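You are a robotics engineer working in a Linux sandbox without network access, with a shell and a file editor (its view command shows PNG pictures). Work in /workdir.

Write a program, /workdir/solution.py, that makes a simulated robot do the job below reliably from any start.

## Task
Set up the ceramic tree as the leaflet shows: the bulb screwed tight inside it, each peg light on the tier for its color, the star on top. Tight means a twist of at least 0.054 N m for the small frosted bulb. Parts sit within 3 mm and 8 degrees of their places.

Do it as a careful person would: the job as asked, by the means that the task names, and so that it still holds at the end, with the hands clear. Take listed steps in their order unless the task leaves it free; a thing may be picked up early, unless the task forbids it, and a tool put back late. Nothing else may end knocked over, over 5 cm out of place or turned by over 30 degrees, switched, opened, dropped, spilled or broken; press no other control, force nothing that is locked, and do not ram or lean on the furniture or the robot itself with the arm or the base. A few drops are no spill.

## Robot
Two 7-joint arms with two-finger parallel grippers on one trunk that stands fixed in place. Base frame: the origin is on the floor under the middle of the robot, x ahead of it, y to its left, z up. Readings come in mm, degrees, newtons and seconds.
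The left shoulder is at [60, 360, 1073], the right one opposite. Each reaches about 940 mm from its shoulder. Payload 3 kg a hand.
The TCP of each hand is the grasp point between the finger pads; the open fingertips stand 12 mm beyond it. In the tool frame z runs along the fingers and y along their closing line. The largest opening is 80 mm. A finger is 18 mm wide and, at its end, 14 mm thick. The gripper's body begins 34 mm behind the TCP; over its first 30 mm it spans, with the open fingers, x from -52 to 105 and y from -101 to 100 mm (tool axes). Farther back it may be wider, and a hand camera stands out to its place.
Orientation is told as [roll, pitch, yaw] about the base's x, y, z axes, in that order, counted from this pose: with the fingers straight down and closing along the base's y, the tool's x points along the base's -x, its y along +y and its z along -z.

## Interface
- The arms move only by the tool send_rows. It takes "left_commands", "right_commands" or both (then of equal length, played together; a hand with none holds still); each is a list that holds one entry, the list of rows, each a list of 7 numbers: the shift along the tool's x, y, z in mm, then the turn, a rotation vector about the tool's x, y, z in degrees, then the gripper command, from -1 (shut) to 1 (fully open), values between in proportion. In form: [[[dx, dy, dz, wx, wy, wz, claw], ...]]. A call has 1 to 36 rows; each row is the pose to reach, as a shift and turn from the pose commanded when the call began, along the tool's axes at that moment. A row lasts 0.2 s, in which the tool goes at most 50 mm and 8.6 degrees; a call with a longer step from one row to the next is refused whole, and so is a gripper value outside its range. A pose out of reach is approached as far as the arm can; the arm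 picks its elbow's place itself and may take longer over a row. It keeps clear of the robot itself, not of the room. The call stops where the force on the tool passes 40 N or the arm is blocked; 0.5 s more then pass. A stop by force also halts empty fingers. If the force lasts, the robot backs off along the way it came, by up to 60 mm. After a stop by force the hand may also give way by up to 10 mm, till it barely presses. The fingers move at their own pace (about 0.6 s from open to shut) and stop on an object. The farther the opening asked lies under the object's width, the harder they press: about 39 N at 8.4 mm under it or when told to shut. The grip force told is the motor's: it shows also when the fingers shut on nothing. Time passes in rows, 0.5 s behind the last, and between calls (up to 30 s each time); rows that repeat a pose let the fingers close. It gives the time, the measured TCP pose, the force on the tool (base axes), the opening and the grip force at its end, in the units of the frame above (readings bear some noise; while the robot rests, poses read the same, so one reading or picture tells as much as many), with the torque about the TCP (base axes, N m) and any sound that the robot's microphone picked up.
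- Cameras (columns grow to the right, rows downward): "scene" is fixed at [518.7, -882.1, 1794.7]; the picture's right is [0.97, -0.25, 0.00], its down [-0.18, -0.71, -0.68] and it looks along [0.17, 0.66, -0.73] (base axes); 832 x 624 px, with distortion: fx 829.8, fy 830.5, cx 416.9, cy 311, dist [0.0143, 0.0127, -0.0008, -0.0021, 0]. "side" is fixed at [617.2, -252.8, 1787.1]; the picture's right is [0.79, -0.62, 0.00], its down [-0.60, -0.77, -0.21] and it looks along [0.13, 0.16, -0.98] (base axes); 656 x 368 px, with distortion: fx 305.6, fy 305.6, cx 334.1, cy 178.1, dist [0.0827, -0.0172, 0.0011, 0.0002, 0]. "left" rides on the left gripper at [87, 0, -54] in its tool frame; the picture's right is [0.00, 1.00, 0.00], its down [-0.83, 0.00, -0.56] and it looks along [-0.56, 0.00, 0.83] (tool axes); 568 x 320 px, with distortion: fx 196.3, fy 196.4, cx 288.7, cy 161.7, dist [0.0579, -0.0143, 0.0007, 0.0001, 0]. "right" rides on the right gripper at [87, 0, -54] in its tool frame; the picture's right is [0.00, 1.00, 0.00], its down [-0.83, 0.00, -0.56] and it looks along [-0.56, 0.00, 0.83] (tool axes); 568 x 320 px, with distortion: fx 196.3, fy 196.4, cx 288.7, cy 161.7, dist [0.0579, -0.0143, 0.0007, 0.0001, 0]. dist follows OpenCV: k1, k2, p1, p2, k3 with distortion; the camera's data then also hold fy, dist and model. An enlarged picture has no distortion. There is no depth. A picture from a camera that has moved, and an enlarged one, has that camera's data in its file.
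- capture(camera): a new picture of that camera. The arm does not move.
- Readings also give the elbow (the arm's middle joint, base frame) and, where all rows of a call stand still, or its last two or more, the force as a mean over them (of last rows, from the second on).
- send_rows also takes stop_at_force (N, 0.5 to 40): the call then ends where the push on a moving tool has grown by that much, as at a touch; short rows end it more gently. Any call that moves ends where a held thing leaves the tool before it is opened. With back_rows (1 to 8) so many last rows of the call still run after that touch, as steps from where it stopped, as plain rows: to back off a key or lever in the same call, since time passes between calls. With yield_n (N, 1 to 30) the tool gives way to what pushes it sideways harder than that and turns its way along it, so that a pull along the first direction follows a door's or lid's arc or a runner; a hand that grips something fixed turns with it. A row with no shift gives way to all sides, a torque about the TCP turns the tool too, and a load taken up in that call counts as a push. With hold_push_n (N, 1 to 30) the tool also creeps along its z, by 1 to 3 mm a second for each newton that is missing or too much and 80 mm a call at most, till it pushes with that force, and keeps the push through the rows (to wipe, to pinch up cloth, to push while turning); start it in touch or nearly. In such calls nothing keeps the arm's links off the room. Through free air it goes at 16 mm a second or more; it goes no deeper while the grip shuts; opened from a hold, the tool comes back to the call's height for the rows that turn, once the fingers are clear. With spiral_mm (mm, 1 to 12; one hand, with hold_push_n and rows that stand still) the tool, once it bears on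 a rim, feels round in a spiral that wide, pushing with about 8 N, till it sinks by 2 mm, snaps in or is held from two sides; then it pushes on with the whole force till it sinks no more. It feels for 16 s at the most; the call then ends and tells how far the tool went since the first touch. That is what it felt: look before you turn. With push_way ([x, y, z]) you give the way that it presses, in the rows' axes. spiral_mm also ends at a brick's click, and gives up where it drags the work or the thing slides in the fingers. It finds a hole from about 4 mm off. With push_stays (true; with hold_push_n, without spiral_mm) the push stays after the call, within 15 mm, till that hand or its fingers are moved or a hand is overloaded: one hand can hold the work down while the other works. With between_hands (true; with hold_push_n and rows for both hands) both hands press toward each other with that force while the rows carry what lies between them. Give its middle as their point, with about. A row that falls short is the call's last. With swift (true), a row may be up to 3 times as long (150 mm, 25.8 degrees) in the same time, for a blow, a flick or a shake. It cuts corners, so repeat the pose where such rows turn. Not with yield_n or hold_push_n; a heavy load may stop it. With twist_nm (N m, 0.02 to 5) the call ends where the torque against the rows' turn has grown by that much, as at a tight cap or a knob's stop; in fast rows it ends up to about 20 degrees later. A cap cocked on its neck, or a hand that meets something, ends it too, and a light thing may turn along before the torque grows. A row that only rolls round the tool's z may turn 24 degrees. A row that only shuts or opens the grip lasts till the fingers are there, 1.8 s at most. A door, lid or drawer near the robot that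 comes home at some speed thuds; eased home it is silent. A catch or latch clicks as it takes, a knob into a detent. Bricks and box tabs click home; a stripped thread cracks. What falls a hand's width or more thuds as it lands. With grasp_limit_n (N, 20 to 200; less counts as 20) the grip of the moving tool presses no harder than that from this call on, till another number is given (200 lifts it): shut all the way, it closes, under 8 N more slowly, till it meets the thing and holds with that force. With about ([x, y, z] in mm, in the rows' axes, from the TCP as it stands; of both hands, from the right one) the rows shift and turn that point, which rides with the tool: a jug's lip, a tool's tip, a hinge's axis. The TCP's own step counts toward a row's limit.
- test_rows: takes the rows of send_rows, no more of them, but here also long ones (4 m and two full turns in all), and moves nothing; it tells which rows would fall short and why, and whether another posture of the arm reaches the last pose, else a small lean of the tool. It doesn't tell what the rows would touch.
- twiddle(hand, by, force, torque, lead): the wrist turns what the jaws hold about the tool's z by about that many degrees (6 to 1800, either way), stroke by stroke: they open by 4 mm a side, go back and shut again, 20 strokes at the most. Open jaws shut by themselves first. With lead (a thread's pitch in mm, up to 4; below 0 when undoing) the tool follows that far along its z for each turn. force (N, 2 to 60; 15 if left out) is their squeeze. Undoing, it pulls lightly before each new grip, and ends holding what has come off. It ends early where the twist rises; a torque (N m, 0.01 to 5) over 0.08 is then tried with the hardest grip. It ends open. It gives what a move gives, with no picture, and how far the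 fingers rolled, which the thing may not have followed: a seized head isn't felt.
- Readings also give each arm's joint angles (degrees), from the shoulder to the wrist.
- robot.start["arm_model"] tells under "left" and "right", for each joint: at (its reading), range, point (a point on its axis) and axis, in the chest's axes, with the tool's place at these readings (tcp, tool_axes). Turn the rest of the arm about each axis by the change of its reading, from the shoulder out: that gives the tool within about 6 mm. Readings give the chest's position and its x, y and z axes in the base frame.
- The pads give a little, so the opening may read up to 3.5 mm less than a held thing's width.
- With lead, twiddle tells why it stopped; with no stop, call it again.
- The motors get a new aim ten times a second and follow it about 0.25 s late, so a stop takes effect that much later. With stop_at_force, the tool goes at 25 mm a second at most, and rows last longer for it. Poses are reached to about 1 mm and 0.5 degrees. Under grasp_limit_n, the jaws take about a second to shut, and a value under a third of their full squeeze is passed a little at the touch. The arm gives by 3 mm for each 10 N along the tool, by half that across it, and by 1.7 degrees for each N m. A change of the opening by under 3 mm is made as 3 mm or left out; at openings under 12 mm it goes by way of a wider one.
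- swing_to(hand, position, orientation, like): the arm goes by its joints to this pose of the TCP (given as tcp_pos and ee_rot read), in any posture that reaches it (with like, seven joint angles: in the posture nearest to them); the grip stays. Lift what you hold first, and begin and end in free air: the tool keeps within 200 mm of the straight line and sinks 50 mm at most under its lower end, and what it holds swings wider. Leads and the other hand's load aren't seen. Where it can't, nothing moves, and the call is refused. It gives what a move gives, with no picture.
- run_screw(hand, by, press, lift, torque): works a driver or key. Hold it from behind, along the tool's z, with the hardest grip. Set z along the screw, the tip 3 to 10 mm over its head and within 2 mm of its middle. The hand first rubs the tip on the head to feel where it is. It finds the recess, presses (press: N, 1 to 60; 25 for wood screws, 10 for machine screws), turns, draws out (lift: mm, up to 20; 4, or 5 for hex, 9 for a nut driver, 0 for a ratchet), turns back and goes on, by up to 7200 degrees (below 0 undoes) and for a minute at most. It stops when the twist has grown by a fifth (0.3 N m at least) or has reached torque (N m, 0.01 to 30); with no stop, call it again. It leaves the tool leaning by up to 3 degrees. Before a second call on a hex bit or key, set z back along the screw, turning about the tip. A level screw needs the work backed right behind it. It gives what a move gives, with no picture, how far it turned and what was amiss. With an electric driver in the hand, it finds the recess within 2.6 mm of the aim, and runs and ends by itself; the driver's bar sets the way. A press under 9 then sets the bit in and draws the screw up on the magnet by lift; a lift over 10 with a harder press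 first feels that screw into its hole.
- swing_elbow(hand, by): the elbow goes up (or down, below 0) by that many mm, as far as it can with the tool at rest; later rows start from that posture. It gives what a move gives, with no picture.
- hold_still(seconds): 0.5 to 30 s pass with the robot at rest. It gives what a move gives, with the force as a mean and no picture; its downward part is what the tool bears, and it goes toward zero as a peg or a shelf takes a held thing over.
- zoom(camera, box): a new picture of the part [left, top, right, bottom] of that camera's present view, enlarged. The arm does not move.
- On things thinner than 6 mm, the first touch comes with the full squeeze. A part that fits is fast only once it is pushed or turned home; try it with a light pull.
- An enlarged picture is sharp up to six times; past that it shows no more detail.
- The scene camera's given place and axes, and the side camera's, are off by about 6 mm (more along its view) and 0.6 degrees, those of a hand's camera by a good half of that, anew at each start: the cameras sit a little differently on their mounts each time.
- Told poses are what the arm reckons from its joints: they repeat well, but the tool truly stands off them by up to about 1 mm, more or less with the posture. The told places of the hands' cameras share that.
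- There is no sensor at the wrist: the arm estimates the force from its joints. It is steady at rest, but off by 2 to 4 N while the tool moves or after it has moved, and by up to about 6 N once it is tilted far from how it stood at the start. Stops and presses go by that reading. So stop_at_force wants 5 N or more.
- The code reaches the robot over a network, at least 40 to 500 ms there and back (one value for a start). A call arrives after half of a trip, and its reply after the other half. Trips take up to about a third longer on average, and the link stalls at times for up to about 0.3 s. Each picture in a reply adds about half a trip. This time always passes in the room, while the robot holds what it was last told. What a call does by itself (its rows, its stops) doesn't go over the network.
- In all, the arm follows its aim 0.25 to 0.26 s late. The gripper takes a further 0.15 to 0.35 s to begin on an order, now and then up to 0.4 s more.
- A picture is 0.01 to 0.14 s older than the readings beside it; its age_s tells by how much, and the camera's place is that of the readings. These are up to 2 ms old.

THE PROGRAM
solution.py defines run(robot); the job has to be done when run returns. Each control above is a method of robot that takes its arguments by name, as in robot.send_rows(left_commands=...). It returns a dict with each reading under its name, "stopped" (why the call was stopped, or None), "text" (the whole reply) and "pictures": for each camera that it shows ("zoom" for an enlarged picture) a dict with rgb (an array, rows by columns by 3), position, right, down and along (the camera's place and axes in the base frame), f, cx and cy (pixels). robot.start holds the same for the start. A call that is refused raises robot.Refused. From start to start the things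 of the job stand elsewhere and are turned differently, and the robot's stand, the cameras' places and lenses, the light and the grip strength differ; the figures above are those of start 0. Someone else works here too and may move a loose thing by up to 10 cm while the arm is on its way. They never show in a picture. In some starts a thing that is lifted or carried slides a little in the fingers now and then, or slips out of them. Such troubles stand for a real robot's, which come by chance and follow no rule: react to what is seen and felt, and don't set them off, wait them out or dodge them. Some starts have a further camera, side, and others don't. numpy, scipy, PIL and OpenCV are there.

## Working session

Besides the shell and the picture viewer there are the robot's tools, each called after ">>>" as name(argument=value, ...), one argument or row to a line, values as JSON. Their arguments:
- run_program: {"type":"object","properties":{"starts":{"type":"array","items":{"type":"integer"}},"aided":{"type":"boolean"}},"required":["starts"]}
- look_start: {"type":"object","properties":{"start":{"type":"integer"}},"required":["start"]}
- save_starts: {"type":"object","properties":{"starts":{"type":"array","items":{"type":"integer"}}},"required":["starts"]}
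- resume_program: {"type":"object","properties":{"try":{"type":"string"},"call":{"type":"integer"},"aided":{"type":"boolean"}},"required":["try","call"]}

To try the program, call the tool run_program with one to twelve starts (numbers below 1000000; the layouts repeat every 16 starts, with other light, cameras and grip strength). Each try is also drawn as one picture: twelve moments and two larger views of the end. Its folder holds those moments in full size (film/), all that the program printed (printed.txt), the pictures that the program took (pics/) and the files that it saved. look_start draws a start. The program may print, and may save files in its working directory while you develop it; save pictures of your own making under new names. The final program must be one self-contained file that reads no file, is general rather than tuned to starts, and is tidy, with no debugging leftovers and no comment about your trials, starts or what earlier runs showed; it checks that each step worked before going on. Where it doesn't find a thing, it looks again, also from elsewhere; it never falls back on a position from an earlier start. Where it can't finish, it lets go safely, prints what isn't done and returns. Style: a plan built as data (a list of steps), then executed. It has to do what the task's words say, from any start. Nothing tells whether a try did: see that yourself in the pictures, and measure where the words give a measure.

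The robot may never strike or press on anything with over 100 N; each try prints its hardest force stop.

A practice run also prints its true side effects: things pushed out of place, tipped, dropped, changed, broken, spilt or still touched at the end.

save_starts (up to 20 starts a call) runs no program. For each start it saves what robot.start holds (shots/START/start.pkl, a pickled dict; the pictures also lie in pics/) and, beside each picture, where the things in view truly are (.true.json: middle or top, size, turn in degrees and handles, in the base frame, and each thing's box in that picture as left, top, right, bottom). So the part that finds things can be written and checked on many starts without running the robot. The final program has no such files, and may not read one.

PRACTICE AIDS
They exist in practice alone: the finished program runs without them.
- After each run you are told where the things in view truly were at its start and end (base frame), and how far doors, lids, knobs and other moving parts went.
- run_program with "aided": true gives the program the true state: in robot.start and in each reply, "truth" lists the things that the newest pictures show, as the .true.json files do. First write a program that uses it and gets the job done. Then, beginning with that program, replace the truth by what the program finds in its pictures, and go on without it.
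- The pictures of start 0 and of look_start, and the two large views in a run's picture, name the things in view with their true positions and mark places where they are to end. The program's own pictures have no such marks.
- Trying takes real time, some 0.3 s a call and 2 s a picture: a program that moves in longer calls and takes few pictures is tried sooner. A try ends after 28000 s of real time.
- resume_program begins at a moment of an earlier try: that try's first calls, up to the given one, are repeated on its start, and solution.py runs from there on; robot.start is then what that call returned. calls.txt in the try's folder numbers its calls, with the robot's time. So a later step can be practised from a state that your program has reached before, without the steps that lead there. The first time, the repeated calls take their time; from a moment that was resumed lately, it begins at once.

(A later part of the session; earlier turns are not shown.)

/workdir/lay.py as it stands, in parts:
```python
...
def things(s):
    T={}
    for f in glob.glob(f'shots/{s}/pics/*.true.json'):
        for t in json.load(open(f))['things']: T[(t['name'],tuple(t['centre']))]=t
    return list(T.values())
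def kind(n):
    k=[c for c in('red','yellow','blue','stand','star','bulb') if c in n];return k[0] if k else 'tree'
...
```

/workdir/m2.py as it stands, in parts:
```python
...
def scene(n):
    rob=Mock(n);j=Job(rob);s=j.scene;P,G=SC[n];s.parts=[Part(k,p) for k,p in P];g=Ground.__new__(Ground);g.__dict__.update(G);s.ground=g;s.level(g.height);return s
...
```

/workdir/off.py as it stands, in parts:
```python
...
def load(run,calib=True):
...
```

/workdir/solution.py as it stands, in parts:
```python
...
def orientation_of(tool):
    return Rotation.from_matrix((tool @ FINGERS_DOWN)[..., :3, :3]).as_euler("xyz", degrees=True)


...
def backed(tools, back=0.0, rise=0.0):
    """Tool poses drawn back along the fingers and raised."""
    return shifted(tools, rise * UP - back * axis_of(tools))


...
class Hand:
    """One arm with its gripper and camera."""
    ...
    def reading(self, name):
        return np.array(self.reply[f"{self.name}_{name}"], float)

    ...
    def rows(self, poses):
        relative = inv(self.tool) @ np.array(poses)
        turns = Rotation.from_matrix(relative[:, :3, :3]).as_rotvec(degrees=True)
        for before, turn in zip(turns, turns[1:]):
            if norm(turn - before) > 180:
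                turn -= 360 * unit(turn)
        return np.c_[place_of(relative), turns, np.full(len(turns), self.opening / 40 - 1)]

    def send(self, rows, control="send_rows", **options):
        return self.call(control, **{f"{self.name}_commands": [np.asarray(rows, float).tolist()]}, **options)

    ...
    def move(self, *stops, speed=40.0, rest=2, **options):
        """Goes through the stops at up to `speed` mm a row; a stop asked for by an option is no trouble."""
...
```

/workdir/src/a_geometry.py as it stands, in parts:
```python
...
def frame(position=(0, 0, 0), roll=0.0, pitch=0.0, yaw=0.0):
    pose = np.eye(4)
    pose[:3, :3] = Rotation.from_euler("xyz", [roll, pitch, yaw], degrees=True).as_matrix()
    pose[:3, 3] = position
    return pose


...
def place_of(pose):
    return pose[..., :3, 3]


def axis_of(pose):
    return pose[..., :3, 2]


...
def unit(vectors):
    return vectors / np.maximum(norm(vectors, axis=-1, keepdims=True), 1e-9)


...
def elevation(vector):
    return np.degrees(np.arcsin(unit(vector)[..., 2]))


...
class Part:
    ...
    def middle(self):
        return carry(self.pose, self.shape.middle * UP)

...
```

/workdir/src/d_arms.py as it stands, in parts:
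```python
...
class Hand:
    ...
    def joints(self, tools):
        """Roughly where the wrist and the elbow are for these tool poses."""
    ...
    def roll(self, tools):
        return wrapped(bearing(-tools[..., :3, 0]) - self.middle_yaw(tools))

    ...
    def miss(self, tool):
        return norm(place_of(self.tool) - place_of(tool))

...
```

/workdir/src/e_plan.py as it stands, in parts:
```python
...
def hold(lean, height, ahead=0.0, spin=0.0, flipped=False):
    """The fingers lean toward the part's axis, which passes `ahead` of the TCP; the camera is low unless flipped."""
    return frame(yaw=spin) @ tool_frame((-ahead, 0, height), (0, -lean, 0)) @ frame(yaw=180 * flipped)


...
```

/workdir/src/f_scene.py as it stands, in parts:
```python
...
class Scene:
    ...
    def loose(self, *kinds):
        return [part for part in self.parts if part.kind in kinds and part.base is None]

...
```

```bash
cd /workdir; cat src/c_search.py
```

```text
# ------------------------------------------------------------------------------------------------ searching

LOOKS_LIKE = {"yellow": ("yellow", "star", "bulb"), "brass": ("yellow", "star"), "white": ("stand", "tree"),
              "red": ("red",), "blue": ("blue",)}


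class Evidence:
    """What some pictures tell about new parts, given the parts that are known already."""

    def __init__(self, views, known):
        self.views = views
        self.stencils = [(part.kind, view, view.stencil(part.hulls(), 2)) for part in known for view in views]
        self.stencils += [("fingers", view, view.stencil(view.fingers(), 3)) for view in views]

    def covered(self, view, kinds=None):
        layers = [mask for kind, owner, mask in self.stencils if owner is view and (kinds is None or kind in kinds)]
        return np.max(layers, axis=0) if layers else np.zeros(view.size, np.uint8)

    def support(self, colour, balls):
        """How fully the balls lie in patches of the colour (0 to 1), and in how many pictures that could be told."""
        total, count = np.zeros(balls.shape[:-1]), np.zeros(balls.shape[:-1])
        for view in self.views:
            pixels = view.project(balls[..., :3])
            fill = view.sample(view.thickness(colour), pixels) / view.scale(balls[..., :3]) / balls[..., 3]
            telling = view.sample(self.covered(view, LOOKS_LIKE[colour]), pixels) == 0
            telling &= (view.sample(self.covered(view), pixels) == 0) | (fill > 0.3)
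            total += np.where(telling, np.minimum(fill, 1), 0)
            count += telling
        return total, count

    def score(self, shape, poses):
        """How well the shape at each of the poses is borne out (0 to 1)."""
        scores = []
        for colour, cores in shape.cores:
            centres = carry(poses, cores[:, :3])
            balls = np.concatenate([centres, np.broadcast_to(cores[:, 3:], centres.shape[:-1] + (1,))], axis=-1)
            total, count = (values.mean(-1) for values in self.support(colour, balls))
            scores.append(total / (np.maximum(count, min(2, len(self.views))) + 0.15))
        return np.min(scores, axis=0)

    def seeds(self, shape, heights):
        """Places where the thickest spot of such a shape may be."""
        colour, cores = shape.cores[0]
        radius, places = cores[:, 3].max(), []
        for view in self.views:
            thickness = view.thickness(colour)
            crest = (thickness > 0.93 * ndimage.maximum_filter(thickness, 5)) & (thickness > 1.5)
            rows, columns = np.nonzero(crest & (self.covered(view, LOOKS_LIKE[colour]) == 0))
            _, chosen = np.unique(rows // 3 * 10000 + columns // 3, return_index=True)
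            rows, columns = rows[chosen], columns[chosen]
            rays = view.rays(np.c_[columns, rows])
            points = view.eye + rays[:, None] * ((heights - view.eye[2]) / rays[:, 2:])[..., None]
            size = thickness[rows, columns][:, None] / view.scale(points) / radius
            places.append(points[(size > 0.55) & (size < 2.4) & (rays[:, 2:] < 0)])
        places = np.vstack(places)
        total, count = self.support(colour, balls_at(places, radius))
        merit = total / (np.maximum(count, 2) + 0.5)
        order = np.argsort(-merit)
        order = order[merit[order] > 0.4]
        _, chosen = np.unique(np.round(places[order] / 3), axis=0, return_index=True)
        return places[order[np.sort(chosen)]]


def attitudes(kind):
    """The ways a part may stand or lie, each with a small handicap if it is an unusual one."""
    spins = range(0, 180, 15) if kind == "star" else [0]
    options = [(frame(yaw=spin), 0.0) for spin in spins]
    for tilt, handicap in ((30, 0.1), (60, 0.1), (90, 0.03), (105, 0.05)):
        options += [(frame(pitch=tilt, yaw=way) @ frame(yaw=90), handicap) for way in range(0, 360, 15)]
    poses, handicaps = zip(*options)
    return np.array(poses), np.array(handicaps)


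def search(kind, count, views, known, floors):
    """Up to `count` parts of this kind in the pictures that rest between the two heights in `floors`."""
    shape, found = SHAPES[kind], []
    turns, handicaps = attitudes(kind)
    turns = turns @ frame(-shape.middle * UP)
    drops = lowest_point(turns, shape.balls)
    heights = np.arange(floors[0] - drops.max(), floors[1] - drops.min(), 1.5)
    while len(found) < count:
        evidence = Evidence(views, known + found)
        seeds = evidence.seeds(shape, heights)[:16000 // len(turns)]
        rests = seeds[:, 2:] + drops
        seed, turn = np.nonzero((rests > floors[0]) & (rests < floors[1]))
        if not len(seed):
            break
        poses = shifted(turns[turn], seeds[seed])
        scores = evidence.score(shape, poses) - handicaps[turn]
        if scores.max() < 0.5:
            break
        part = Part(kind, poses[np.argmax(scores)])
        part.pose, _ = fit_part(views, part, resting_tries(part, 4, 3.5), known + found)
        found.append(part)
    return found


def hole_darkness(views, tree):
    """How dark the places of the tree's holes are against the glaze round them."""
    total = 0.0
    for view, tier in itertools.product(views, TIERS[:3]):
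        mouths = carry(tree, tier.mouths())
        mouths = mouths[np.sum(unit(mouths - place_of(tree) - tier.hole_height * UP) * unit(view.eye - mouths), 1) > -0.1]
        light = view.rgb[..., 1]
        inside = view.sample(light, view.project(mouths[:, None] + ring(1, -1, 4))).mean(1)
        around = view.sample(light, view.project(mouths[:, None] + ring(5.3, 0, 10)))
        total += np.nansum(np.clip(1 - inside / (np.sort(around, axis=1)[:, 2] + 0.01), 0, 0.5))
    return total


def search_tree(views, foot_heights, known):
    """The tree, found by its green body and then by its rims; None if the pictures don't show it."""
    eyes = np.mean([view.eye for view in views], axis=0)
    spots = lattice((500, 10), (700, 10), (0, 1)) + [eyes[0] + 200, eyes[1], np.mean(foot_heights)]
    body = np.vstack([ring(45, 45, 6), ring(30, 90, 5), ring(15, 135, 4), [[0, 0, 175]]])
    seen = np.array([view.sample(cv2.blur(view.mask("green").astype(np.float32), (15, 15)),
                                 view.project(spots[:, None] + body)) for view in views])
    green = np.nansum(seen, axis=(0, 2)) / (np.isfinite(seen).sum((0, 2)) + len(body))
    if green.max() < 0.2:
        return None
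    spot = spots[green > 0.9 * green.max()].mean(0)
    views = [views[k] for k in np.argsort(-np.nansum(seen[:, np.argmax(green)], axis=1))[:3]]
    offsets = np.vstack([lattice((24, 3), (24, 3), (0, 1)) + (height - spot[2]) * UP for height in foot_heights])

    def edges(view, pose):
        for colour, points, normals in rim_edges(view, Part("tree", pose), np.zeros(view.size, np.uint8)):
            yield colour, points[::3], normals[::3]

    _, pose = max((best_shift(views, edges, frame(spot, yaw=yaw), offsets, 2.5) for yaw in range(0, 180, 5)),
                  key=lambda result: result[0])
    tree = Part("tree", pose)
    pose, agreed = fit_part(views, tree, resting_tries(tree, 4, 3.5), known)
    pose = max((pose, pose @ frame(yaw=180)), key=lambda option: hole_darkness(views, option))
    return Part("tree", pose) if agreed > 0.45 else None


def search_stand(views, foot_heights):
    """The stand, found by its ring of red dots; None if the pictures don't show it."""
    cell, size, border = 2.5, np.array([400, 560]), 24
    corner = np.r_[np.mean([view.eye for view in views], axis=0)[:2] + [200, 0] - cell * size / 2, 0]
    specks = [cv2.morphologyEx(view.contrast("red"), cv2.MORPH_TOPHAT, np.ones((9, 9), np.uint8)) for view in views]
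    specks = [cv2.GaussianBlur(cv2.dilate(np.clip(image / 0.2 - 0.4, 0, 1), None), (0, 0), 1) for image in specks]
    square = np.float32([[0, 0], [1, 0], [1, 1], [0, 1]]) * 60 + size / 2
    options = []
    for height in foot_heights:
        points = corner + np.c_[square * cell, np.full(4, height + STAND_DOTS[0, 2])]
        plan = sum(cv2.warpPerspective(image, cv2.getPerspectiveTransform(
            np.float32(view.project(points)), np.float32(square)), tuple(size)) for view, image in zip(views, specks))
        plan = np.sqrt(plan.T.clip(max=3))
        for yaw in np.arange(0, 30, 2.5):
            starts = np.round(carry(frame(yaw=yaw), STAND_DOTS)[:, :2] / cell).astype(int) + border
            score = sum(plan[x:x + size[0] - 2 * border, y:y + size[1] - 2 * border] for x, y in starts)
            best = np.add(np.unravel_index(np.argmax(score), score.shape), border)
            options.append((score.max() / len(STAND_DOTS), frame(corner + [*best * cell, height], yaw=yaw)))
    score, pose = max(options, key=lambda option: option[0])
    stand = Part("stand", pose)
    stand.pose, _ = fit_part(views, stand, resting_tries(stand, 3, 2.5))
    return stand if score > 1 else None


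class Ground:
    """The table top and the wooden boards on it, from what the pictures show between the parts."""
    CELL = 2.0

    def __init__(self, views, parts, height):
        self.height = height
        middles = np.array([part.middle for part in parts])
        self.far_end = max(np.max(part.balls()[:, 0]) for part in parts) + 30
        self.corner = middles[:, :2].min(0) - 220
        counts = ((middles[:, :2].max(0) + 220 - self.corner) / self.CELL).astype(int)
        cells = self.corner + self.CELL * np.stack(np.mgrid[:counts[0], :counts[1]], axis=-1)
        evidence = Evidence(views, parts)

        def share(colour, rise):
            points = np.dstack([cells, np.full(counts, height + rise)])
            votes = np.array([view.sample(np.where(evidence.covered(view), np.nan, view.mask(colour)),
                                          view.project(points)) for view in views])
            told = np.isfinite(votes).sum(0)
            return np.where(told > 0, np.nansum(votes, axis=0) / np.maximum(told, 1), np.nan)

        self.top = self.outline(share("table", 0) > 0.6)
        self.boards = []
        wood = ndimage.binary_opening(share("wood", BOARD_LOW) > 0.7, iterations=2) & (self.top > 3)
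        labels, count = ndimage.label(wood)
        for label in range(1, count + 1):
            if np.sum(labels == label) * self.CELL ** 2 > 12000:
                self.add_board(cells[labels == label], parts)
        self.wood = np.vstack([np.zeros((1, 4))] + [self.board_balls(*board) for board in self.boards])

    def balls(self):
        return self.wood + [0, 0, self.height, 0]

    def outline(self, bare):
        """For each cell, how far it lies inside the table's edge."""
        labels, _ = ndimage.label(ndimage.binary_opening(bare, iterations=4))
        largest = labels == np.argmax(np.bincount(labels[labels > 0]))
        top = cv2.fillConvexPoly(np.zeros(bare.shape, np.uint8), cv2.convexHull(cv2.findNonZero(np.uint8(largest))), 1)
        return ndimage.distance_transform_edt(np.pad(top, 1))[1:-1, 1:-1] * self.CELL

    def add_board(self, cells, parts):
        """A flat board with its raised piece: the star's block on the tree's board, else the pegs' block."""
        middle, size, turn = cv2.minAreaRect(cells.astype(np.float32))
        pose = frame([*middle, 0], yaw=turn + (90 if size[0] < size[1] else 0))
        half = np.array([max(size), min(size)]) / 2 + 1
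        self.boards.append((pose, half, BOARD_LOW))
        stars = [carry(inv(pose), part.middle) for part in parts if part.kind == "star"]
        if stars and np.all(np.abs(stars[0][:2]) < half):
            self.boards.append((pose @ frame([np.sign(stars[0][0]) * (half[0] - 31), 0, 0]), (21, 83), BOARD_HIGH))
        else:
            self.boards.append((pose, half - 13, BOARD_HIGH))

    @staticmethod
    def board_balls(pose, half, top):
        def grid(inset, step):
            spans = [np.linspace(inset - side, side - inset, int(2 * side / step) + 2) for side in half]
            return np.array([(x, y, top - inset) for x in spans[0] for y in spans[1]])

        edge = grid(2, 3.0)
        edge = edge[np.any(np.abs(edge[:, :2]) > np.array(half) - 2.1, axis=1)]
        return np.vstack([balls_at(carry(pose, edge), 2.6), balls_at(carry(pose, grid(8, 8.0)), 8.5)])

    def inside(self, points):
        """How far the points lie inside the table's edge."""
        cells = (np.atleast_2d(points)[:, :2] - self.corner) / self.CELL
        return ndimage.map_coordinates(self.top, cells.T, order=1)
```

```bash
cd /workdir; ls; ls shots | head -30; ls shots/4 shots/4/pics; cat lay.py; python - <<'E'
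import lay
for n in range(16):
    T=lay.things(n)
    print(n,[(t['name'][:14],[round(x) for x in t['centre']]) for t in T if lay.kind(t['name']) not in('red','yellow','blue','bulb','star','stand') ], 'maxx',max(round(t['centre'][0]) for t in T if lay.kind(t['name']) in('red','yellow','blue','bulb','star','stand')))
E
```

```text
base.py
d2.py
dbg.py
dump.py
ed.py
g1.py
g2.py
g3.py
g4.py
g5.py
g6.py
ik.py
lay.py
m2.py
m3.py
m4.py
mk.sh
mkscenes.py
mock.py
mont.py
off.py
p1.py
p2.py
p3.py
p4.py
p5.py
p6.py
pics
runs
rv.py
shots
solution.py
src
st.py
start0
t1.py
t10.py
t11.py
t12.py
t13.py
t2.py
t20.py
t21.py
t22.py
t23.py
t24.py
t25.py
t26.py
t27.py
t28.py
t29.py
t3.py
t30.py
t31.py
t4.py
t5.py
t6.py
t7.py
t8.py
t9.py
tmp
tr.sh
v0.py
0
1
10
11
12
13
14
15
2
3
4
5
6
7
8
9
shots/4:
pics
start.pkl

shots/4/pics:
000_left.json
000_left.png
000_left.true.json
000_right.json
000_right.png
000_right.true.json
000_scene.json
000_scene.png
000_scene.true.json
000_side.json
000_side.png
000_side.true.json
import json,glob,numpy as np
def things(s):
    T={}
    for f in glob.glob(f'shots/{s}/pics/*.true.json'):
        for t in json.load(open(f))['things']: T[(t['name'],tuple(t['centre']))]=t
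    return list(T.values())
def kind(n):
    k=[c for c in('red','yellow','blue','stand','star','bulb') if c in n];return k[0] if k else 'tree'
if __name__=='__main__':
  for s in range(16):
    T=things(s);o=[]
    for t in T:
        k=kind(t['name']);c=t['centre']
        if k in('stand','tree','star','bulb') or t['tilt']>5: o.append(f"{k}({c[0]:.0f},{c[1]:.0f},{c[2]:.0f} y{t['yaw']:.0f}"+(f" t{t['tilt']}" if t['tilt'] else '')+')')
    print(s,len(T),*o)
0 [('green ceramic ', [774, 255, 857])] maxx 854
1 [('green ceramic ', [735, 166, 857])] maxx 836
2 [('green ceramic ', [745, 286, 857])] maxx 873
3 [('green ceramic ', [782, 289, 857])] maxx 848
4 [('green ceramic ', [750, 213, 857])] maxx 927
5 [('green ceramic ', [781, 361, 857])] maxx 886
6 [('green ceramic ', [778, 242, 857])] maxx 849
7 [('green ceramic ', [782, 361, 857])] maxx 862
8 [('green ceramic ', [775, 211, 857])] maxx 856
9 [('green ceramic ', [781, 161, 857])] maxx 865
10 [('green ceramic ', [758, 373, 857])] maxx 842
11 [('green ceramic ', [772, 293, 857])] maxx 858
12 [('green ceramic ', [751, 293, 857])] maxx 829
13 [('green ceramic ', [748, 315, 857])] maxx 856
14 [('green ceramic ', [738, 301, 857])] maxx 898
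15 [('green ceramic ', [763, 254, 857])] maxx 863
```

View /workdir/shots/4/pics/000_scene.png

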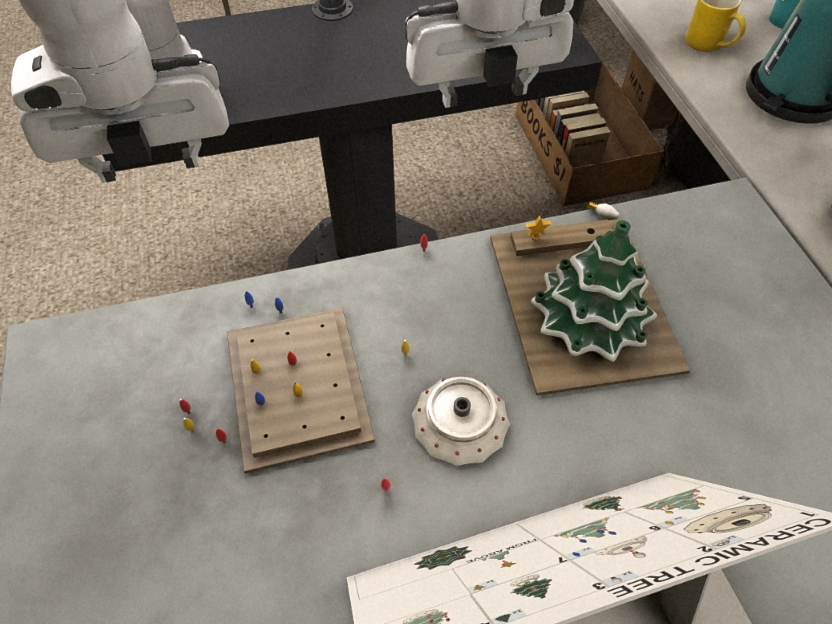

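View /workdir/shots/5/pics/000_scene.png

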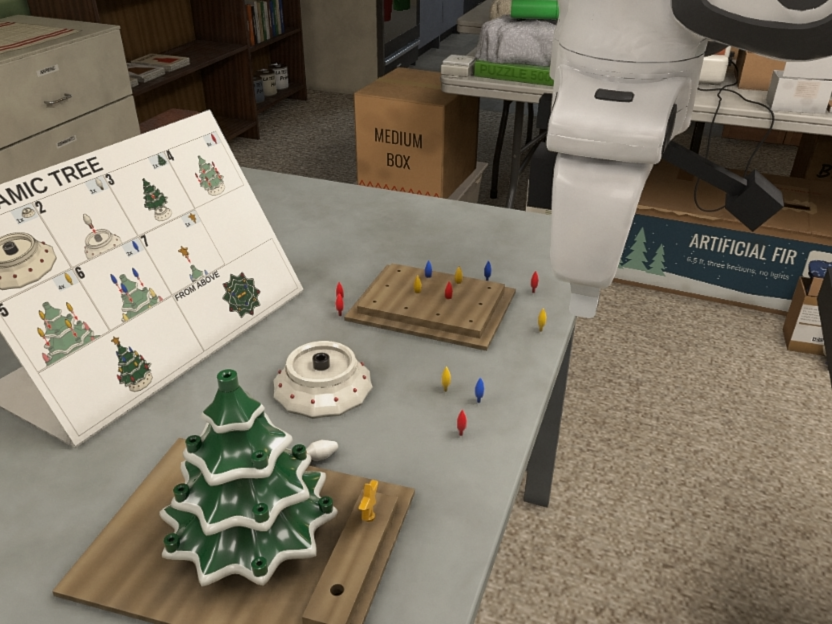

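```bash
cd /workdir; python - <<'E'
import json,numpy as np
def hit(s,px,z=750,cam='scene'):
    j=json.load(open(f'shots/{s}/pics/000_{cam}.json'))
    f=j['f'];d=np.array(j['along'])+np.array(j['right'])*(px[0]-j['cx'])/f+np.array(j['down'])*(px[1]-j['cy'])/f
    p=np.array(j['position']);return p,d,p+d*(z-p[2])/d[2]
np.set_printoptions(precision=1,suppress=True)
print(json.load(open('shots/5/pics/000_scene.json')))
for s,P in((5,[(76,445),(302,291)]),(4,[(348,577),(668,474)])):
    print(s,[hit(s,p)[2] for p in P])
# top corner of layout 5: same y as the lower corner
a=hit(5,(302,291))[2];b=hit(5,(76,445))[2];w=(a-b)/np.linalg.norm(a-b)
p,d,_=hit(5,(211,111));t=((a-p)@w)/(d@w);print(p+t*d)
import lay
for n in (4,5):
  print([(lay.kind(t['name']),t['centre']) for t in lay.things(n)])
E
```

```text
{'position': [446.9, 807.1, 1362.3], 'right': [-0.9369, -0.3495, 0.0], 'down': [-0.186, 0.4985, -0.8467], 'along': [0.296, -0.7933, -0.532], 'f': 745.5, 'cx': 416.9, 'cy': 311.0, 'fy': 746.1, 'dist': [0.0143, 0.0127, -0.0008, -0.0021, 0], 'model': 'radial', 'age_s': 0.026}
5 [array([1065.3,  320.4,  750. ]), array([982.4, -98. , 750. ])]
4 [array([1012.6, -200.9,  750. ]), array([989.6, 226.9, 750. ])]
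[1126.7 -126.6 1019.6]
[('stand', [859.0, -18.0, 774.0]), ('tree', [750.0, 213.0, 857.0]), ('red', [559.0, 12.0, 769.0]), ('red', [809.0, -326.0, 769.0]), ('red', [927.0, -136.0, 769.0]), ('red', [725.0, -220.0, 780.0]), ('red', [754.0, -368.0, 769.0]), ('yellow', [740.0, -64.0, 769.0]), ('yellow', [775.0, -220.0, 780.0]), ('yellow', [783.0, -365.0, 769.0]), ('yellow', [725.0, -270.0, 780.0]), ('blue', [621.0, -225.0, 769.0]), ('blue', [599.0, -266.0, 769.0]), ('blue', [775.0, -270.0, 780.0]), ('star', [597.0, 183.0, 791.0]), ('bulb', [559.0, 317.0, 761.0])]
[('stand', [820.0, 117.0, 774.0]), ('tree', [781.0, 361.0, 857.0]), ('red', [872.0, -47.0, 769.0]), ('red', [886.0, -77.0, 769.0]), ('red', [614.0, -217.0, 769.0]), ('red', [725.0, -120.0, 780.0]), ('red', [623.0, 143.0, 769.0]), ('yellow', [667.0, 69.0, 769.0]), ('yellow', [775.0, -120.0, 780.0]), ('yellow', [580.0, -113.0, 769.0]), ('yellow', [725.0, -170.0, 780.0]), ('blue', [692.0, -223.0, 769.0]), ('blue', [620.0, 76.0, 769.0]), ('blue', [775.0, -170.0, 780.0]), ('star', [668.0, 319.0, 791.0]), ('bulb', [769.0, 240.0, 761.0])]
```

```bash
cd /workdir; cat > t32.py <<'E'
exec(open('m2.py').read().split("if __name__=='__main__':\n    s=")[0])
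s=scene(4);h=s.hands[1];p=min(s.loose('red'),key=lambda p:-p.middle[0]);print(p.middle,h.shoulder)
P=frame(place_of(p.pose))@np.array([frame(yaw=a) for a in np.arange(0,30,1.)])
for fl in (0,1):
  for lean in (35,40,45,50,55,60,65):
    o=[]
    for ahead,height in((5,26),(7,26),(7,29)):
        T=P@hold(lean,height,ahead,flipped=fl);w,e=h.joints(T);sp=norm(w-h.shoulder,axis=1);k=sp.argmin()
        forward = np.sum(axis_of(T) * unit((w - h.shoulder) * [1, 1, 0]), axis=-1)
        bend = elevation(w - e) + np.degrees(np.arctan2(-axis_of(T)[..., 2], forward)) - 12
        o.append((k,sp[k].round(1),h.roll(T)[k].round(),bend[k].round()))
    print(fl,lean,*[tuple(map(float,x)) for x in o])
E
python t32.py; python - <<'E'
import pickle,numpy as np
s=pickle.load(open('/workdir/shots/4/start.pkl','rb'))
m=s['arm_model']['right']
for k,v in m.items(): print(k,np.round(v,1).tolist())
E
cat ik.py | head -50
```

```text
[ 925.9 -136.4  769.4] [  59.9 -360.  1072.9]
0 35 (14.0, 720.7, -45.0, 29.0) (14.0, 718.8, -45.0, 27.0) (14.0, 718.1, -45.0, 26.0)
0 40 (14.0, 715.8, -45.0, 17.0) (14.0, 713.9, -45.0, 16.0) (14.0, 713.1, -45.0, 16.0)
0 45 (14.0, 713.1, -45.0, 9.0) (14.0, 711.2, -45.0, 8.0) (14.0, 710.3, -45.0, 8.0)
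0 50 (22.0, 712.6, -37.0, 3.0) (21.0, 710.7, -38.0, 1.0) (8.0, 709.8, -52.0, 1.0)
0 55 (29.0, 712.9, -30.0, -2.0) (29.0, 711.1, -30.0, -3.0) (29.0, 710.1, -30.0, -3.0)
0 60 (29.0, 714.1, -30.0, -7.0) (29.0, 712.2, -30.0, -8.0) (29.0, 711.2, -30.0, -9.0)
0 65 (29.0, 715.6, -30.0, -11.0) (29.0, 713.7, -30.0, -13.0) (29.0, 712.7, -30.0, -13.0)
1 35 (14.0, 720.7, 135.0, 29.0) (14.0, 718.8, 135.0, 27.0) (14.0, 718.1, 135.0, 26.0)
1 40 (14.0, 715.8, 135.0, 17.0) (14.0, 713.9, 135.0, 16.0) (14.0, 713.1, 135.0, 16.0)
1 45 (14.0, 713.1, 135.0, 9.0) (14.0, 711.2, 135.0, 8.0) (14.0, 710.3, 135.0, 8.0)
1 50 (22.0, 712.6, 143.0, 3.0) (21.0, 710.7, 142.0, 1.0) (8.0, 709.8, 128.0, 1.0)
1 55 (29.0, 712.9, 150.0, -2.0) (29.0, 711.1, 150.0, -3.0) (29.0, 710.1, 150.0, -3.0)
1 60 (29.0, 714.1, 150.0, -7.0) (29.0, 712.2, 150.0, -8.0) (29.0, 711.2, 150.0, -9.0)
1 65 (29.0, 715.6, 150.0, -11.0) (29.0, 713.7, 150.0, -13.0) (29.0, 712.7, 150.0, -13.0)
at [2.3, -1.3, 1.6, 125.5, 0.0, 55.8, 3.8]
range [[-164.0, 164.0], [-99.0, 99.0], [-164.0, 164.0], [6.0, 174.0], [-164.0, 164.0], [-33.0, 179.0], [-209.0, 119.0]]
point [[60.0, -360.0, 0.0], [60.0, -360.0, 0.0], [52.6, -360.3, 315.9], [134.9, -354.8, 317.8], [498.1, -330.5, 170.3], [498.1, -330.5, 170.3], [585.9, -324.7, 63.3]]
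axis [[0.0, 0.0, 1.0], [-0.0, 1.0, 0.0], [-0.0, -0.0, 1.0], [-0.1, 1.0, -0.0], [0.8, 0.1, -0.6], [-0.1, 1.0, 0.0], [-0.0, 0.0, -1.0]]
from base import *
s=pickle.load(open('shots/0/start.pkl','rb'))
m=s['arm_model']['left'];P=np.array(m['point'])
print([np.linalg.norm(P[3]-P[1]),np.linalg.norm(P[5]-P[3]),np.linalg.norm(np.array(m['tcp'])[:2]-P[5][:2]),P[5][2]-m['tcp'][2]])Traceback (most recent call last):
  File "<stdin>", line 4, in <module>
    return _wrapfunc(a, 'round', decimals=decimals, out=out)
    return _wrapit(obj, method, *args, **kwds)
    result = getattr(arr, method)(*args, **kwds)
numpy._core._exceptions._UFuncOutputCastingError: Cannot cast ufunc 'multiply' output from dtype('float64') to dtype('bool') with casting rule 'same_kind'
```

```bash
cd /workdir; cat > x1.py <<'E'

def run(robot):
    np.set_printoptions(precision=1,suppress=True,linewidth=200)
    h=Hand(robot,'right');h.opening=24
    h.move(h.home);print(h.reading('joint angles'))
    turn=frame(h.shoulder*[1,1,0],yaw=-5)@frame(-h.shoulder*[1,1,0])
    for lean in (45,50):
        T=turn@frame((926,-136.4,750),yaw=14)@hold(lean,26,5,flipped=True)
        h.move(backed(T,80,100));h.move(backed(T,80))
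        for back in (25,12,8,5,3,1,0,-2,-4,-6):
            G=backed(T,back);w,_=h.joints(G)
            t=h.send(h.rows([G]),'test_rows')
            try: h.move(G,speed=10,exact=True)
            except Trouble as e: print(e)
            print(lean,back,'span %.1f'%norm(w-h.shoulder),'short' if any('short' in k for k in t) else '','miss',place_of(h.tool)-place_of(G),orientation_of(h.tool)-orientation_of(G),h.reading('joint angles'),h.reading('contact_force'),h.reply['clock'])
        h.move(backed(T,rise=46),speed=10);print('lift',h.miss(backed(T,rise=46)))
        h.move(backed(T,80,100))
E
cat src/*.py x1.py > solution.py
```

```text
(no output)
```

>>> run_program(
  starts=[4],
  aided=true,
)

```text
start 4: the program ran to its end; ended at 67 s after 64 calls; force stops 0; side effects: none; picture: runs/016_start4/film.png
truly, at the start (base frame, mm): white tree stand middle [859.0, -18.0, 774.0], turned 38.0 degrees; green ceramic tree middle [750.0, 213.0, 857.0], turned -96.0 degrees; red peg light middle [559.0, 12.0, 769.0], turned -152.0 degrees; red peg light middle [809.0, -326.0, 769.0], turned -18.0 degrees; red peg light middle [927.0, -136.0, 769.0], turned -62.0 degrees; red peg light middle [725.0, -220.0, 780.0], turned 180.0 degrees; red peg light middle [754.0, -368.0, 769.0], turned 53.0 degrees; yellow peg light middle [740.0, -64.0, 769.0], turned -132.0 degrees; yellow peg light middle [775.0, -220.0, 780.0], turned 180.0 degrees; yellow peg light middle [783.0, -365.0, 769.0], turned 122.0 degrees; yellow peg light middle [725.0, -270.0, 780.0], turned 180.0 degrees; blue peg light middle [621.0, -225.0, 769.0], turned -63.0 degrees; blue peg light middle [599.0, -266.0, 769.0], turned 178.0 degrees; blue peg light middle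 [775.0, -270.0, 780.0], turned 180.0 degrees; gold tree star middle [597.0, 183.0, 791.0], turned -96.0 degrees; small frosted bulb middle [559.0, 317.0, 761.0], turned -135.0 degrees
truly, at the end (base frame, mm): white tree stand middle [859.0, -18.0, 774.0], turned 38.0 degrees; green ceramic tree middle [750.0, 213.0, 857.0], turned -96.0 degrees; red peg light middle [559.0, 12.0, 769.0], turned -152.0 degrees; red peg light middle [809.0, -326.0, 769.0], turned -18.0 degrees; red peg light middle [927.0, -136.0, 769.0], turned -62.0 degrees; red peg light middle [750.0, -186.0, 780.0], turned 166.0 degrees; red peg light middle [754.0, -368.0, 769.0], turned 53.0 degrees; yellow peg light middle [740.0, -64.0, 769.0], turned -132.0 degrees; yellow peg light middle [799.0, -190.0, 780.0], turned 176.0 degrees; yellow peg light middle [783.0, -365.0, 769.0], turned 122.0 degrees; yellow peg light middle [747.0, -236.0, 780.0], turned 172.0 degrees; blue peg light middle [621.0, -225.0, 769.0], turned -63.0 degrees; blue peg light middle [599.0, -266.0, 769.0], turned 178.0 degrees; blue peg light middle [796.0, -240.0, 780.0], turned 176.0 degrees; gold tree star middle [597.0, 183.0, 791.0], turned -96.0 degrees; small frosted bulb middle [559.0, 317.0, 761.0], turned -135.0 degrees
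2.6   82.    19.5   46.9  -49.    10.  -151.3] [-1.6  0.8 -0.9] 17.7
45 8 span 706.3  miss [-0.2  0.4 -0.4] [-0.3 -0.3 -0.2] [  -2.5   84.    21.3   43.9  -47.8   11.7 -154.1] [-0.4  2.  -0.5] 19.9
45 5 span 708.9  miss [ 0.  -0.1  1. ] [-0.   0.2  0. ] [  -2.1   85.3   21.5   41.9  -47.5   11.8 -154.7] [-2.1  2.  -1.3] 22.2
45 3 span 710.7  miss [ 1. -0.  2.] [-0.   0.4  0. ] [  -1.7   86.7   22.2   39.5  -46.8   12.6 -156.2] [-1.3  1.  -1.7] 24.4
45 1 span 712.5  miss [ 0.1 -0.2 -0.3] [-0.  -0.2 -0.1] [  -1.3   88.2   23.2   37.2  -45.8   14.  -158. ] [-1.7  1.8 -1.4] 26.6
45 0 span 713.4  miss [0.2 0.4 2.4] [-0.   0.4  0. ] [  -1.2   88.5   23.2   36.8  -45.8   13.5 -158.2] [-1.7  1.9 -0.3] 28.8
45 -2 span 715.1  miss [-0.4 -0.2 -1.3] [ 0.1 -0.3 -0.1] [  -0.5   90.6   24.4   33.2  -44.3   15.6 -160.7] [-2.5  2.3 -0.7] 31.0
45 -4 span 716.9  miss [0.5 0.5 0.6] [ 0.2  0.2 -0.1] [   0.6   93.    25.2   28.9  -43.    16.6 -162.8] [ 0.3  1.2 -1.4] 33.2
45 -6 span 718.7  miss [-0.8  1.3 -1.7] [-0.1 -0.2  0.2] [   3.6   94.3   18.8   25.6  -29.4   17.  -169.9] [ 0.3  2.4 -0.9] 35.4
lift 1.1398194396925518
50 25 span 689.6  miss [ 0.2 -0.2 -0.2] [-0.2  0.  -0.1] [   3.2   76.8    3.7   55.2  -42.2   -2.3 -143.7] [-1.6  3.3 -1.2] 45.7
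50 12 span 701.7  miss [-0.4  0.1 -0.8] [ 0.3 -0.1  0.6] [   1.7   81.9    8.8   47.7  -41.3    1.4 -149.6] [-3.3  1.7 -0.8] 48.1
50 8 span 705.5  miss [ 0.9 -0.2  1.7] [0.1 0.1 0.1] [   1.6   83.9   10.3   44.4  -40.5    2.8 -151.5] [-2.7  1.3 -1.1] 50.3
50 5 span 708.2  miss [0.6 0.2 3.1] [-0.1  0.1 -0.3] [   1.6   85.1   11.2   42.4  -40.     3.7 -152.5] [-2.   2.9 -0.3] 52.5
the right arm was held up
50 3 span 710.1  miss [ 1.8 -1.5  4.5] [-0.1  0.3 -0.2] [   1.5   86.1   12.1   40.7  -39.7    4.3 -153.8] [-2.7  1.9 -1.5] 53.5
50 1 span 712.0  miss [ 0.6 -0.2  4.8] [-0.5 -0.3 -0.2] [   1.1   86.9   14.2   39.7  -39.     5.5 -156.3] [ 3.6 -3.7 11.5] 55.7
50 0 span 712.9  miss [1.9 0.6 4.1] [-0.2  0.1  0.2] [   1.5   89.1   15.3   36.2  -37.9    6.5 -158.7] [ 1.2 -3.5 16.9] 57.9
the right arm was held up
50 -2 span 714.8  miss [ 2.3 -0.1  5.6] [-0.3  0.4  0. ] [   1.6   89.8   15.5   34.9  -37.5    6.7 -159.2] [2.2 2.7 0. ] 58.8
50 -4 span 716.6  miss [ 1.7 -0.3  5.2] [-0.2 -0.3 -0.2] [   2.    91.5   16.7   32.   -36.1    8.8 -161.5] [ 5.  -0.4 11.3] 61.1
the right arm was held up
50 -6 span 718.5  miss [3.5 1.3 9.9] [-0.1  0.6  0.2] [   5.9   93.8    9.4   27.   -18.8    9.  -171.1] [-2.1  1.8 -1. ] 62.7
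lift 2.382409898993598
```

```bash
cd /workdir; cat runs/016_start4/printed.txt | cut -c1-200; ls runs/016_start4 runs/016_start4/film
```

```text
[ -4.4 -20.5  -6.7 135.5  -2.5  64.7  -9.8]
45 25 span 691.3  miss [-0.3 -0.4 -0.1] [-0.   0.1  0. ] [  -2.9   77.    16.5   54.1  -51.     7.4 -146.3] [-2.6  2.3 -2.4] 16.3
45 12 span 702.8  miss [-0.4 -0.3 -0.4] [-0.   0.1  0. ] [  -2.6   82.    19.5   46.9  -49.    10.  -151.3] [-1.6  0.8 -0.9] 17.7
45 8 span 706.3  miss [-0.2  0.4 -0.4] [-0.3 -0.3 -0.2] [  -2.5   84.    21.3   43.9  -47.8   11.7 -154.1] [-0.4  2.  -0.5] 19.9
45 5 span 708.9  miss [ 0.  -0.1  1. ] [-0.   0.2  0. ] [  -2.1   85.3   21.5   41.9  -47.5   11.8 -154.7] [-2.1  2.  -1.3] 22.2
45 3 span 710.7  miss [ 1. -0.  2.] [-0.   0.4  0. ] [  -1.7   86.7   22.2   39.5  -46.8   12.6 -156.2] [-1.3  1.  -1.7] 24.4
45 1 span 712.5  miss [ 0.1 -0.2 -0.3] [-0.  -0.2 -0.1] [  -1.3   88.2   23.2   37.2  -45.8   14.  -158. ] [-1.7  1.8 -1.4] 26.6
45 0 span 713.4  miss [0.2 0.4 2.4] [-0.   0.4  0. ] [  -1.2   88.5   23.2   36.8  -45.8   13.5 -158.2] [-1.7  1.9 -0.3] 28.8
45 -2 span 715.1  miss [-0.4 -0.2 -1.3] [ 0.1 -0.3 -0.1] [  -0.5   90.6   24.4   33.2  -44.3   15.6 -160.7] [-2.5  2.3 -0.7] 31.0
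45 -4 span 716.9  miss [0.5 0.5 0.6] [ 0.2  0.2 -0.1] [   0.6   93.    25.2   28.9  -43.    16.6 -162.8] [ 0.3  1.2 -1.4] 33.2
45 -6 span 718.7  miss [-0.8  1.3 -1.7] [-0.1 -0.2  0.2] [   3.6   94.3   18.8   25.6  -29.4   17.  -169.9] [ 0.3  2.4 -0.9] 35.4
lift 1.1398194396925518
50 25 span 689.6  miss [ 0.2 -0.2 -0.2] [-0.2  0.  -0.1] [   3.2   76.8    3.7   55.2  -42.2   -2.3 -143.7] [-1.6  3.3 -1.2] 45.7
50 12 span 701.7  miss [-0.4  0.1 -0.8] [ 0.3 -0.1  0.6] [   1.7   81.9    8.8   47.7  -41.3    1.4 -149.6] [-3.3  1.7 -0.8] 48.1
50 8 span 705.5  miss [ 0.9 -0.2  1.7] [0.1 0.1 0.1] [   1.6   83.9   10.3   44.4  -40.5    2.8 -151.5] [-2.7  1.3 -1.1] 50.3
50 5 span 708.2  miss [0.6 0.2 3.1] [-0.1  0.1 -0.3] [   1.6   85.1   11.2   42.4  -40.     3.7 -152.5] [-2.   2.9 -0.3] 52.5
the right arm was held up
50 3 span 710.1  miss [ 1.8 -1.5  4.5] [-0.1  0.3 -0.2] [   1.5   86.1   12.1   40.7  -39.7    4.3 -153.8] [-2.7  1.9 -1.5] 53.5
50 1 span 712.0  miss [ 0.6 -0.2  4.8] [-0.5 -0.3 -0.2] [   1.1   86.9   14.2   39.7  -39.     5.5 -156.3] [ 3.6 -3.7 11.5] 55.7
50 0 span 712.9  miss [1.9 0.6 4.1] [-0.2  0.1  0.2] [   1.5   89.1   15.3   36.2  -37.9    6.5 -158.7] [ 1.2 -3.5 16.9] 57.9
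the right arm was held up
50 -2 span 714.8  miss [ 2.3 -0.1  5.6] [-0.3  0.4  0. ] [   1.6   89.8   15.5   34.9  -37.5    6.7 -159.2] [2.2 2.7 0. ] 58.8
50 -4 span 716.6  miss [ 1.7 -0.3  5.2] [-0.2 -0.3 -0.2] [   2.    91.5   16.7   32.   -36.1    8.8 -161.5] [ 5.  -0.4 11.3] 61.1
the right arm was held up
50 -6 span 718.5  miss [3.5 1.3 9.9] [-0.1  0.6  0.2] [   5.9   93.8    9.4   27.   -18.8    9.  -171.1] [-2.1  1.8 -1. ] 62.7
lift 2.382409898993598
runs/016_start4:
calls.txt
film
film.png
pics
printed.txt
solution.py

runs/016_start4/film:
00_0s.png
01_9s.png
02_16s.png
03_22s.png
04_28s.png
05_33s.png
06_40s.png
07_46s.png
08_51s.png
09_57s.png
10_63s.png
11_67s.png
```

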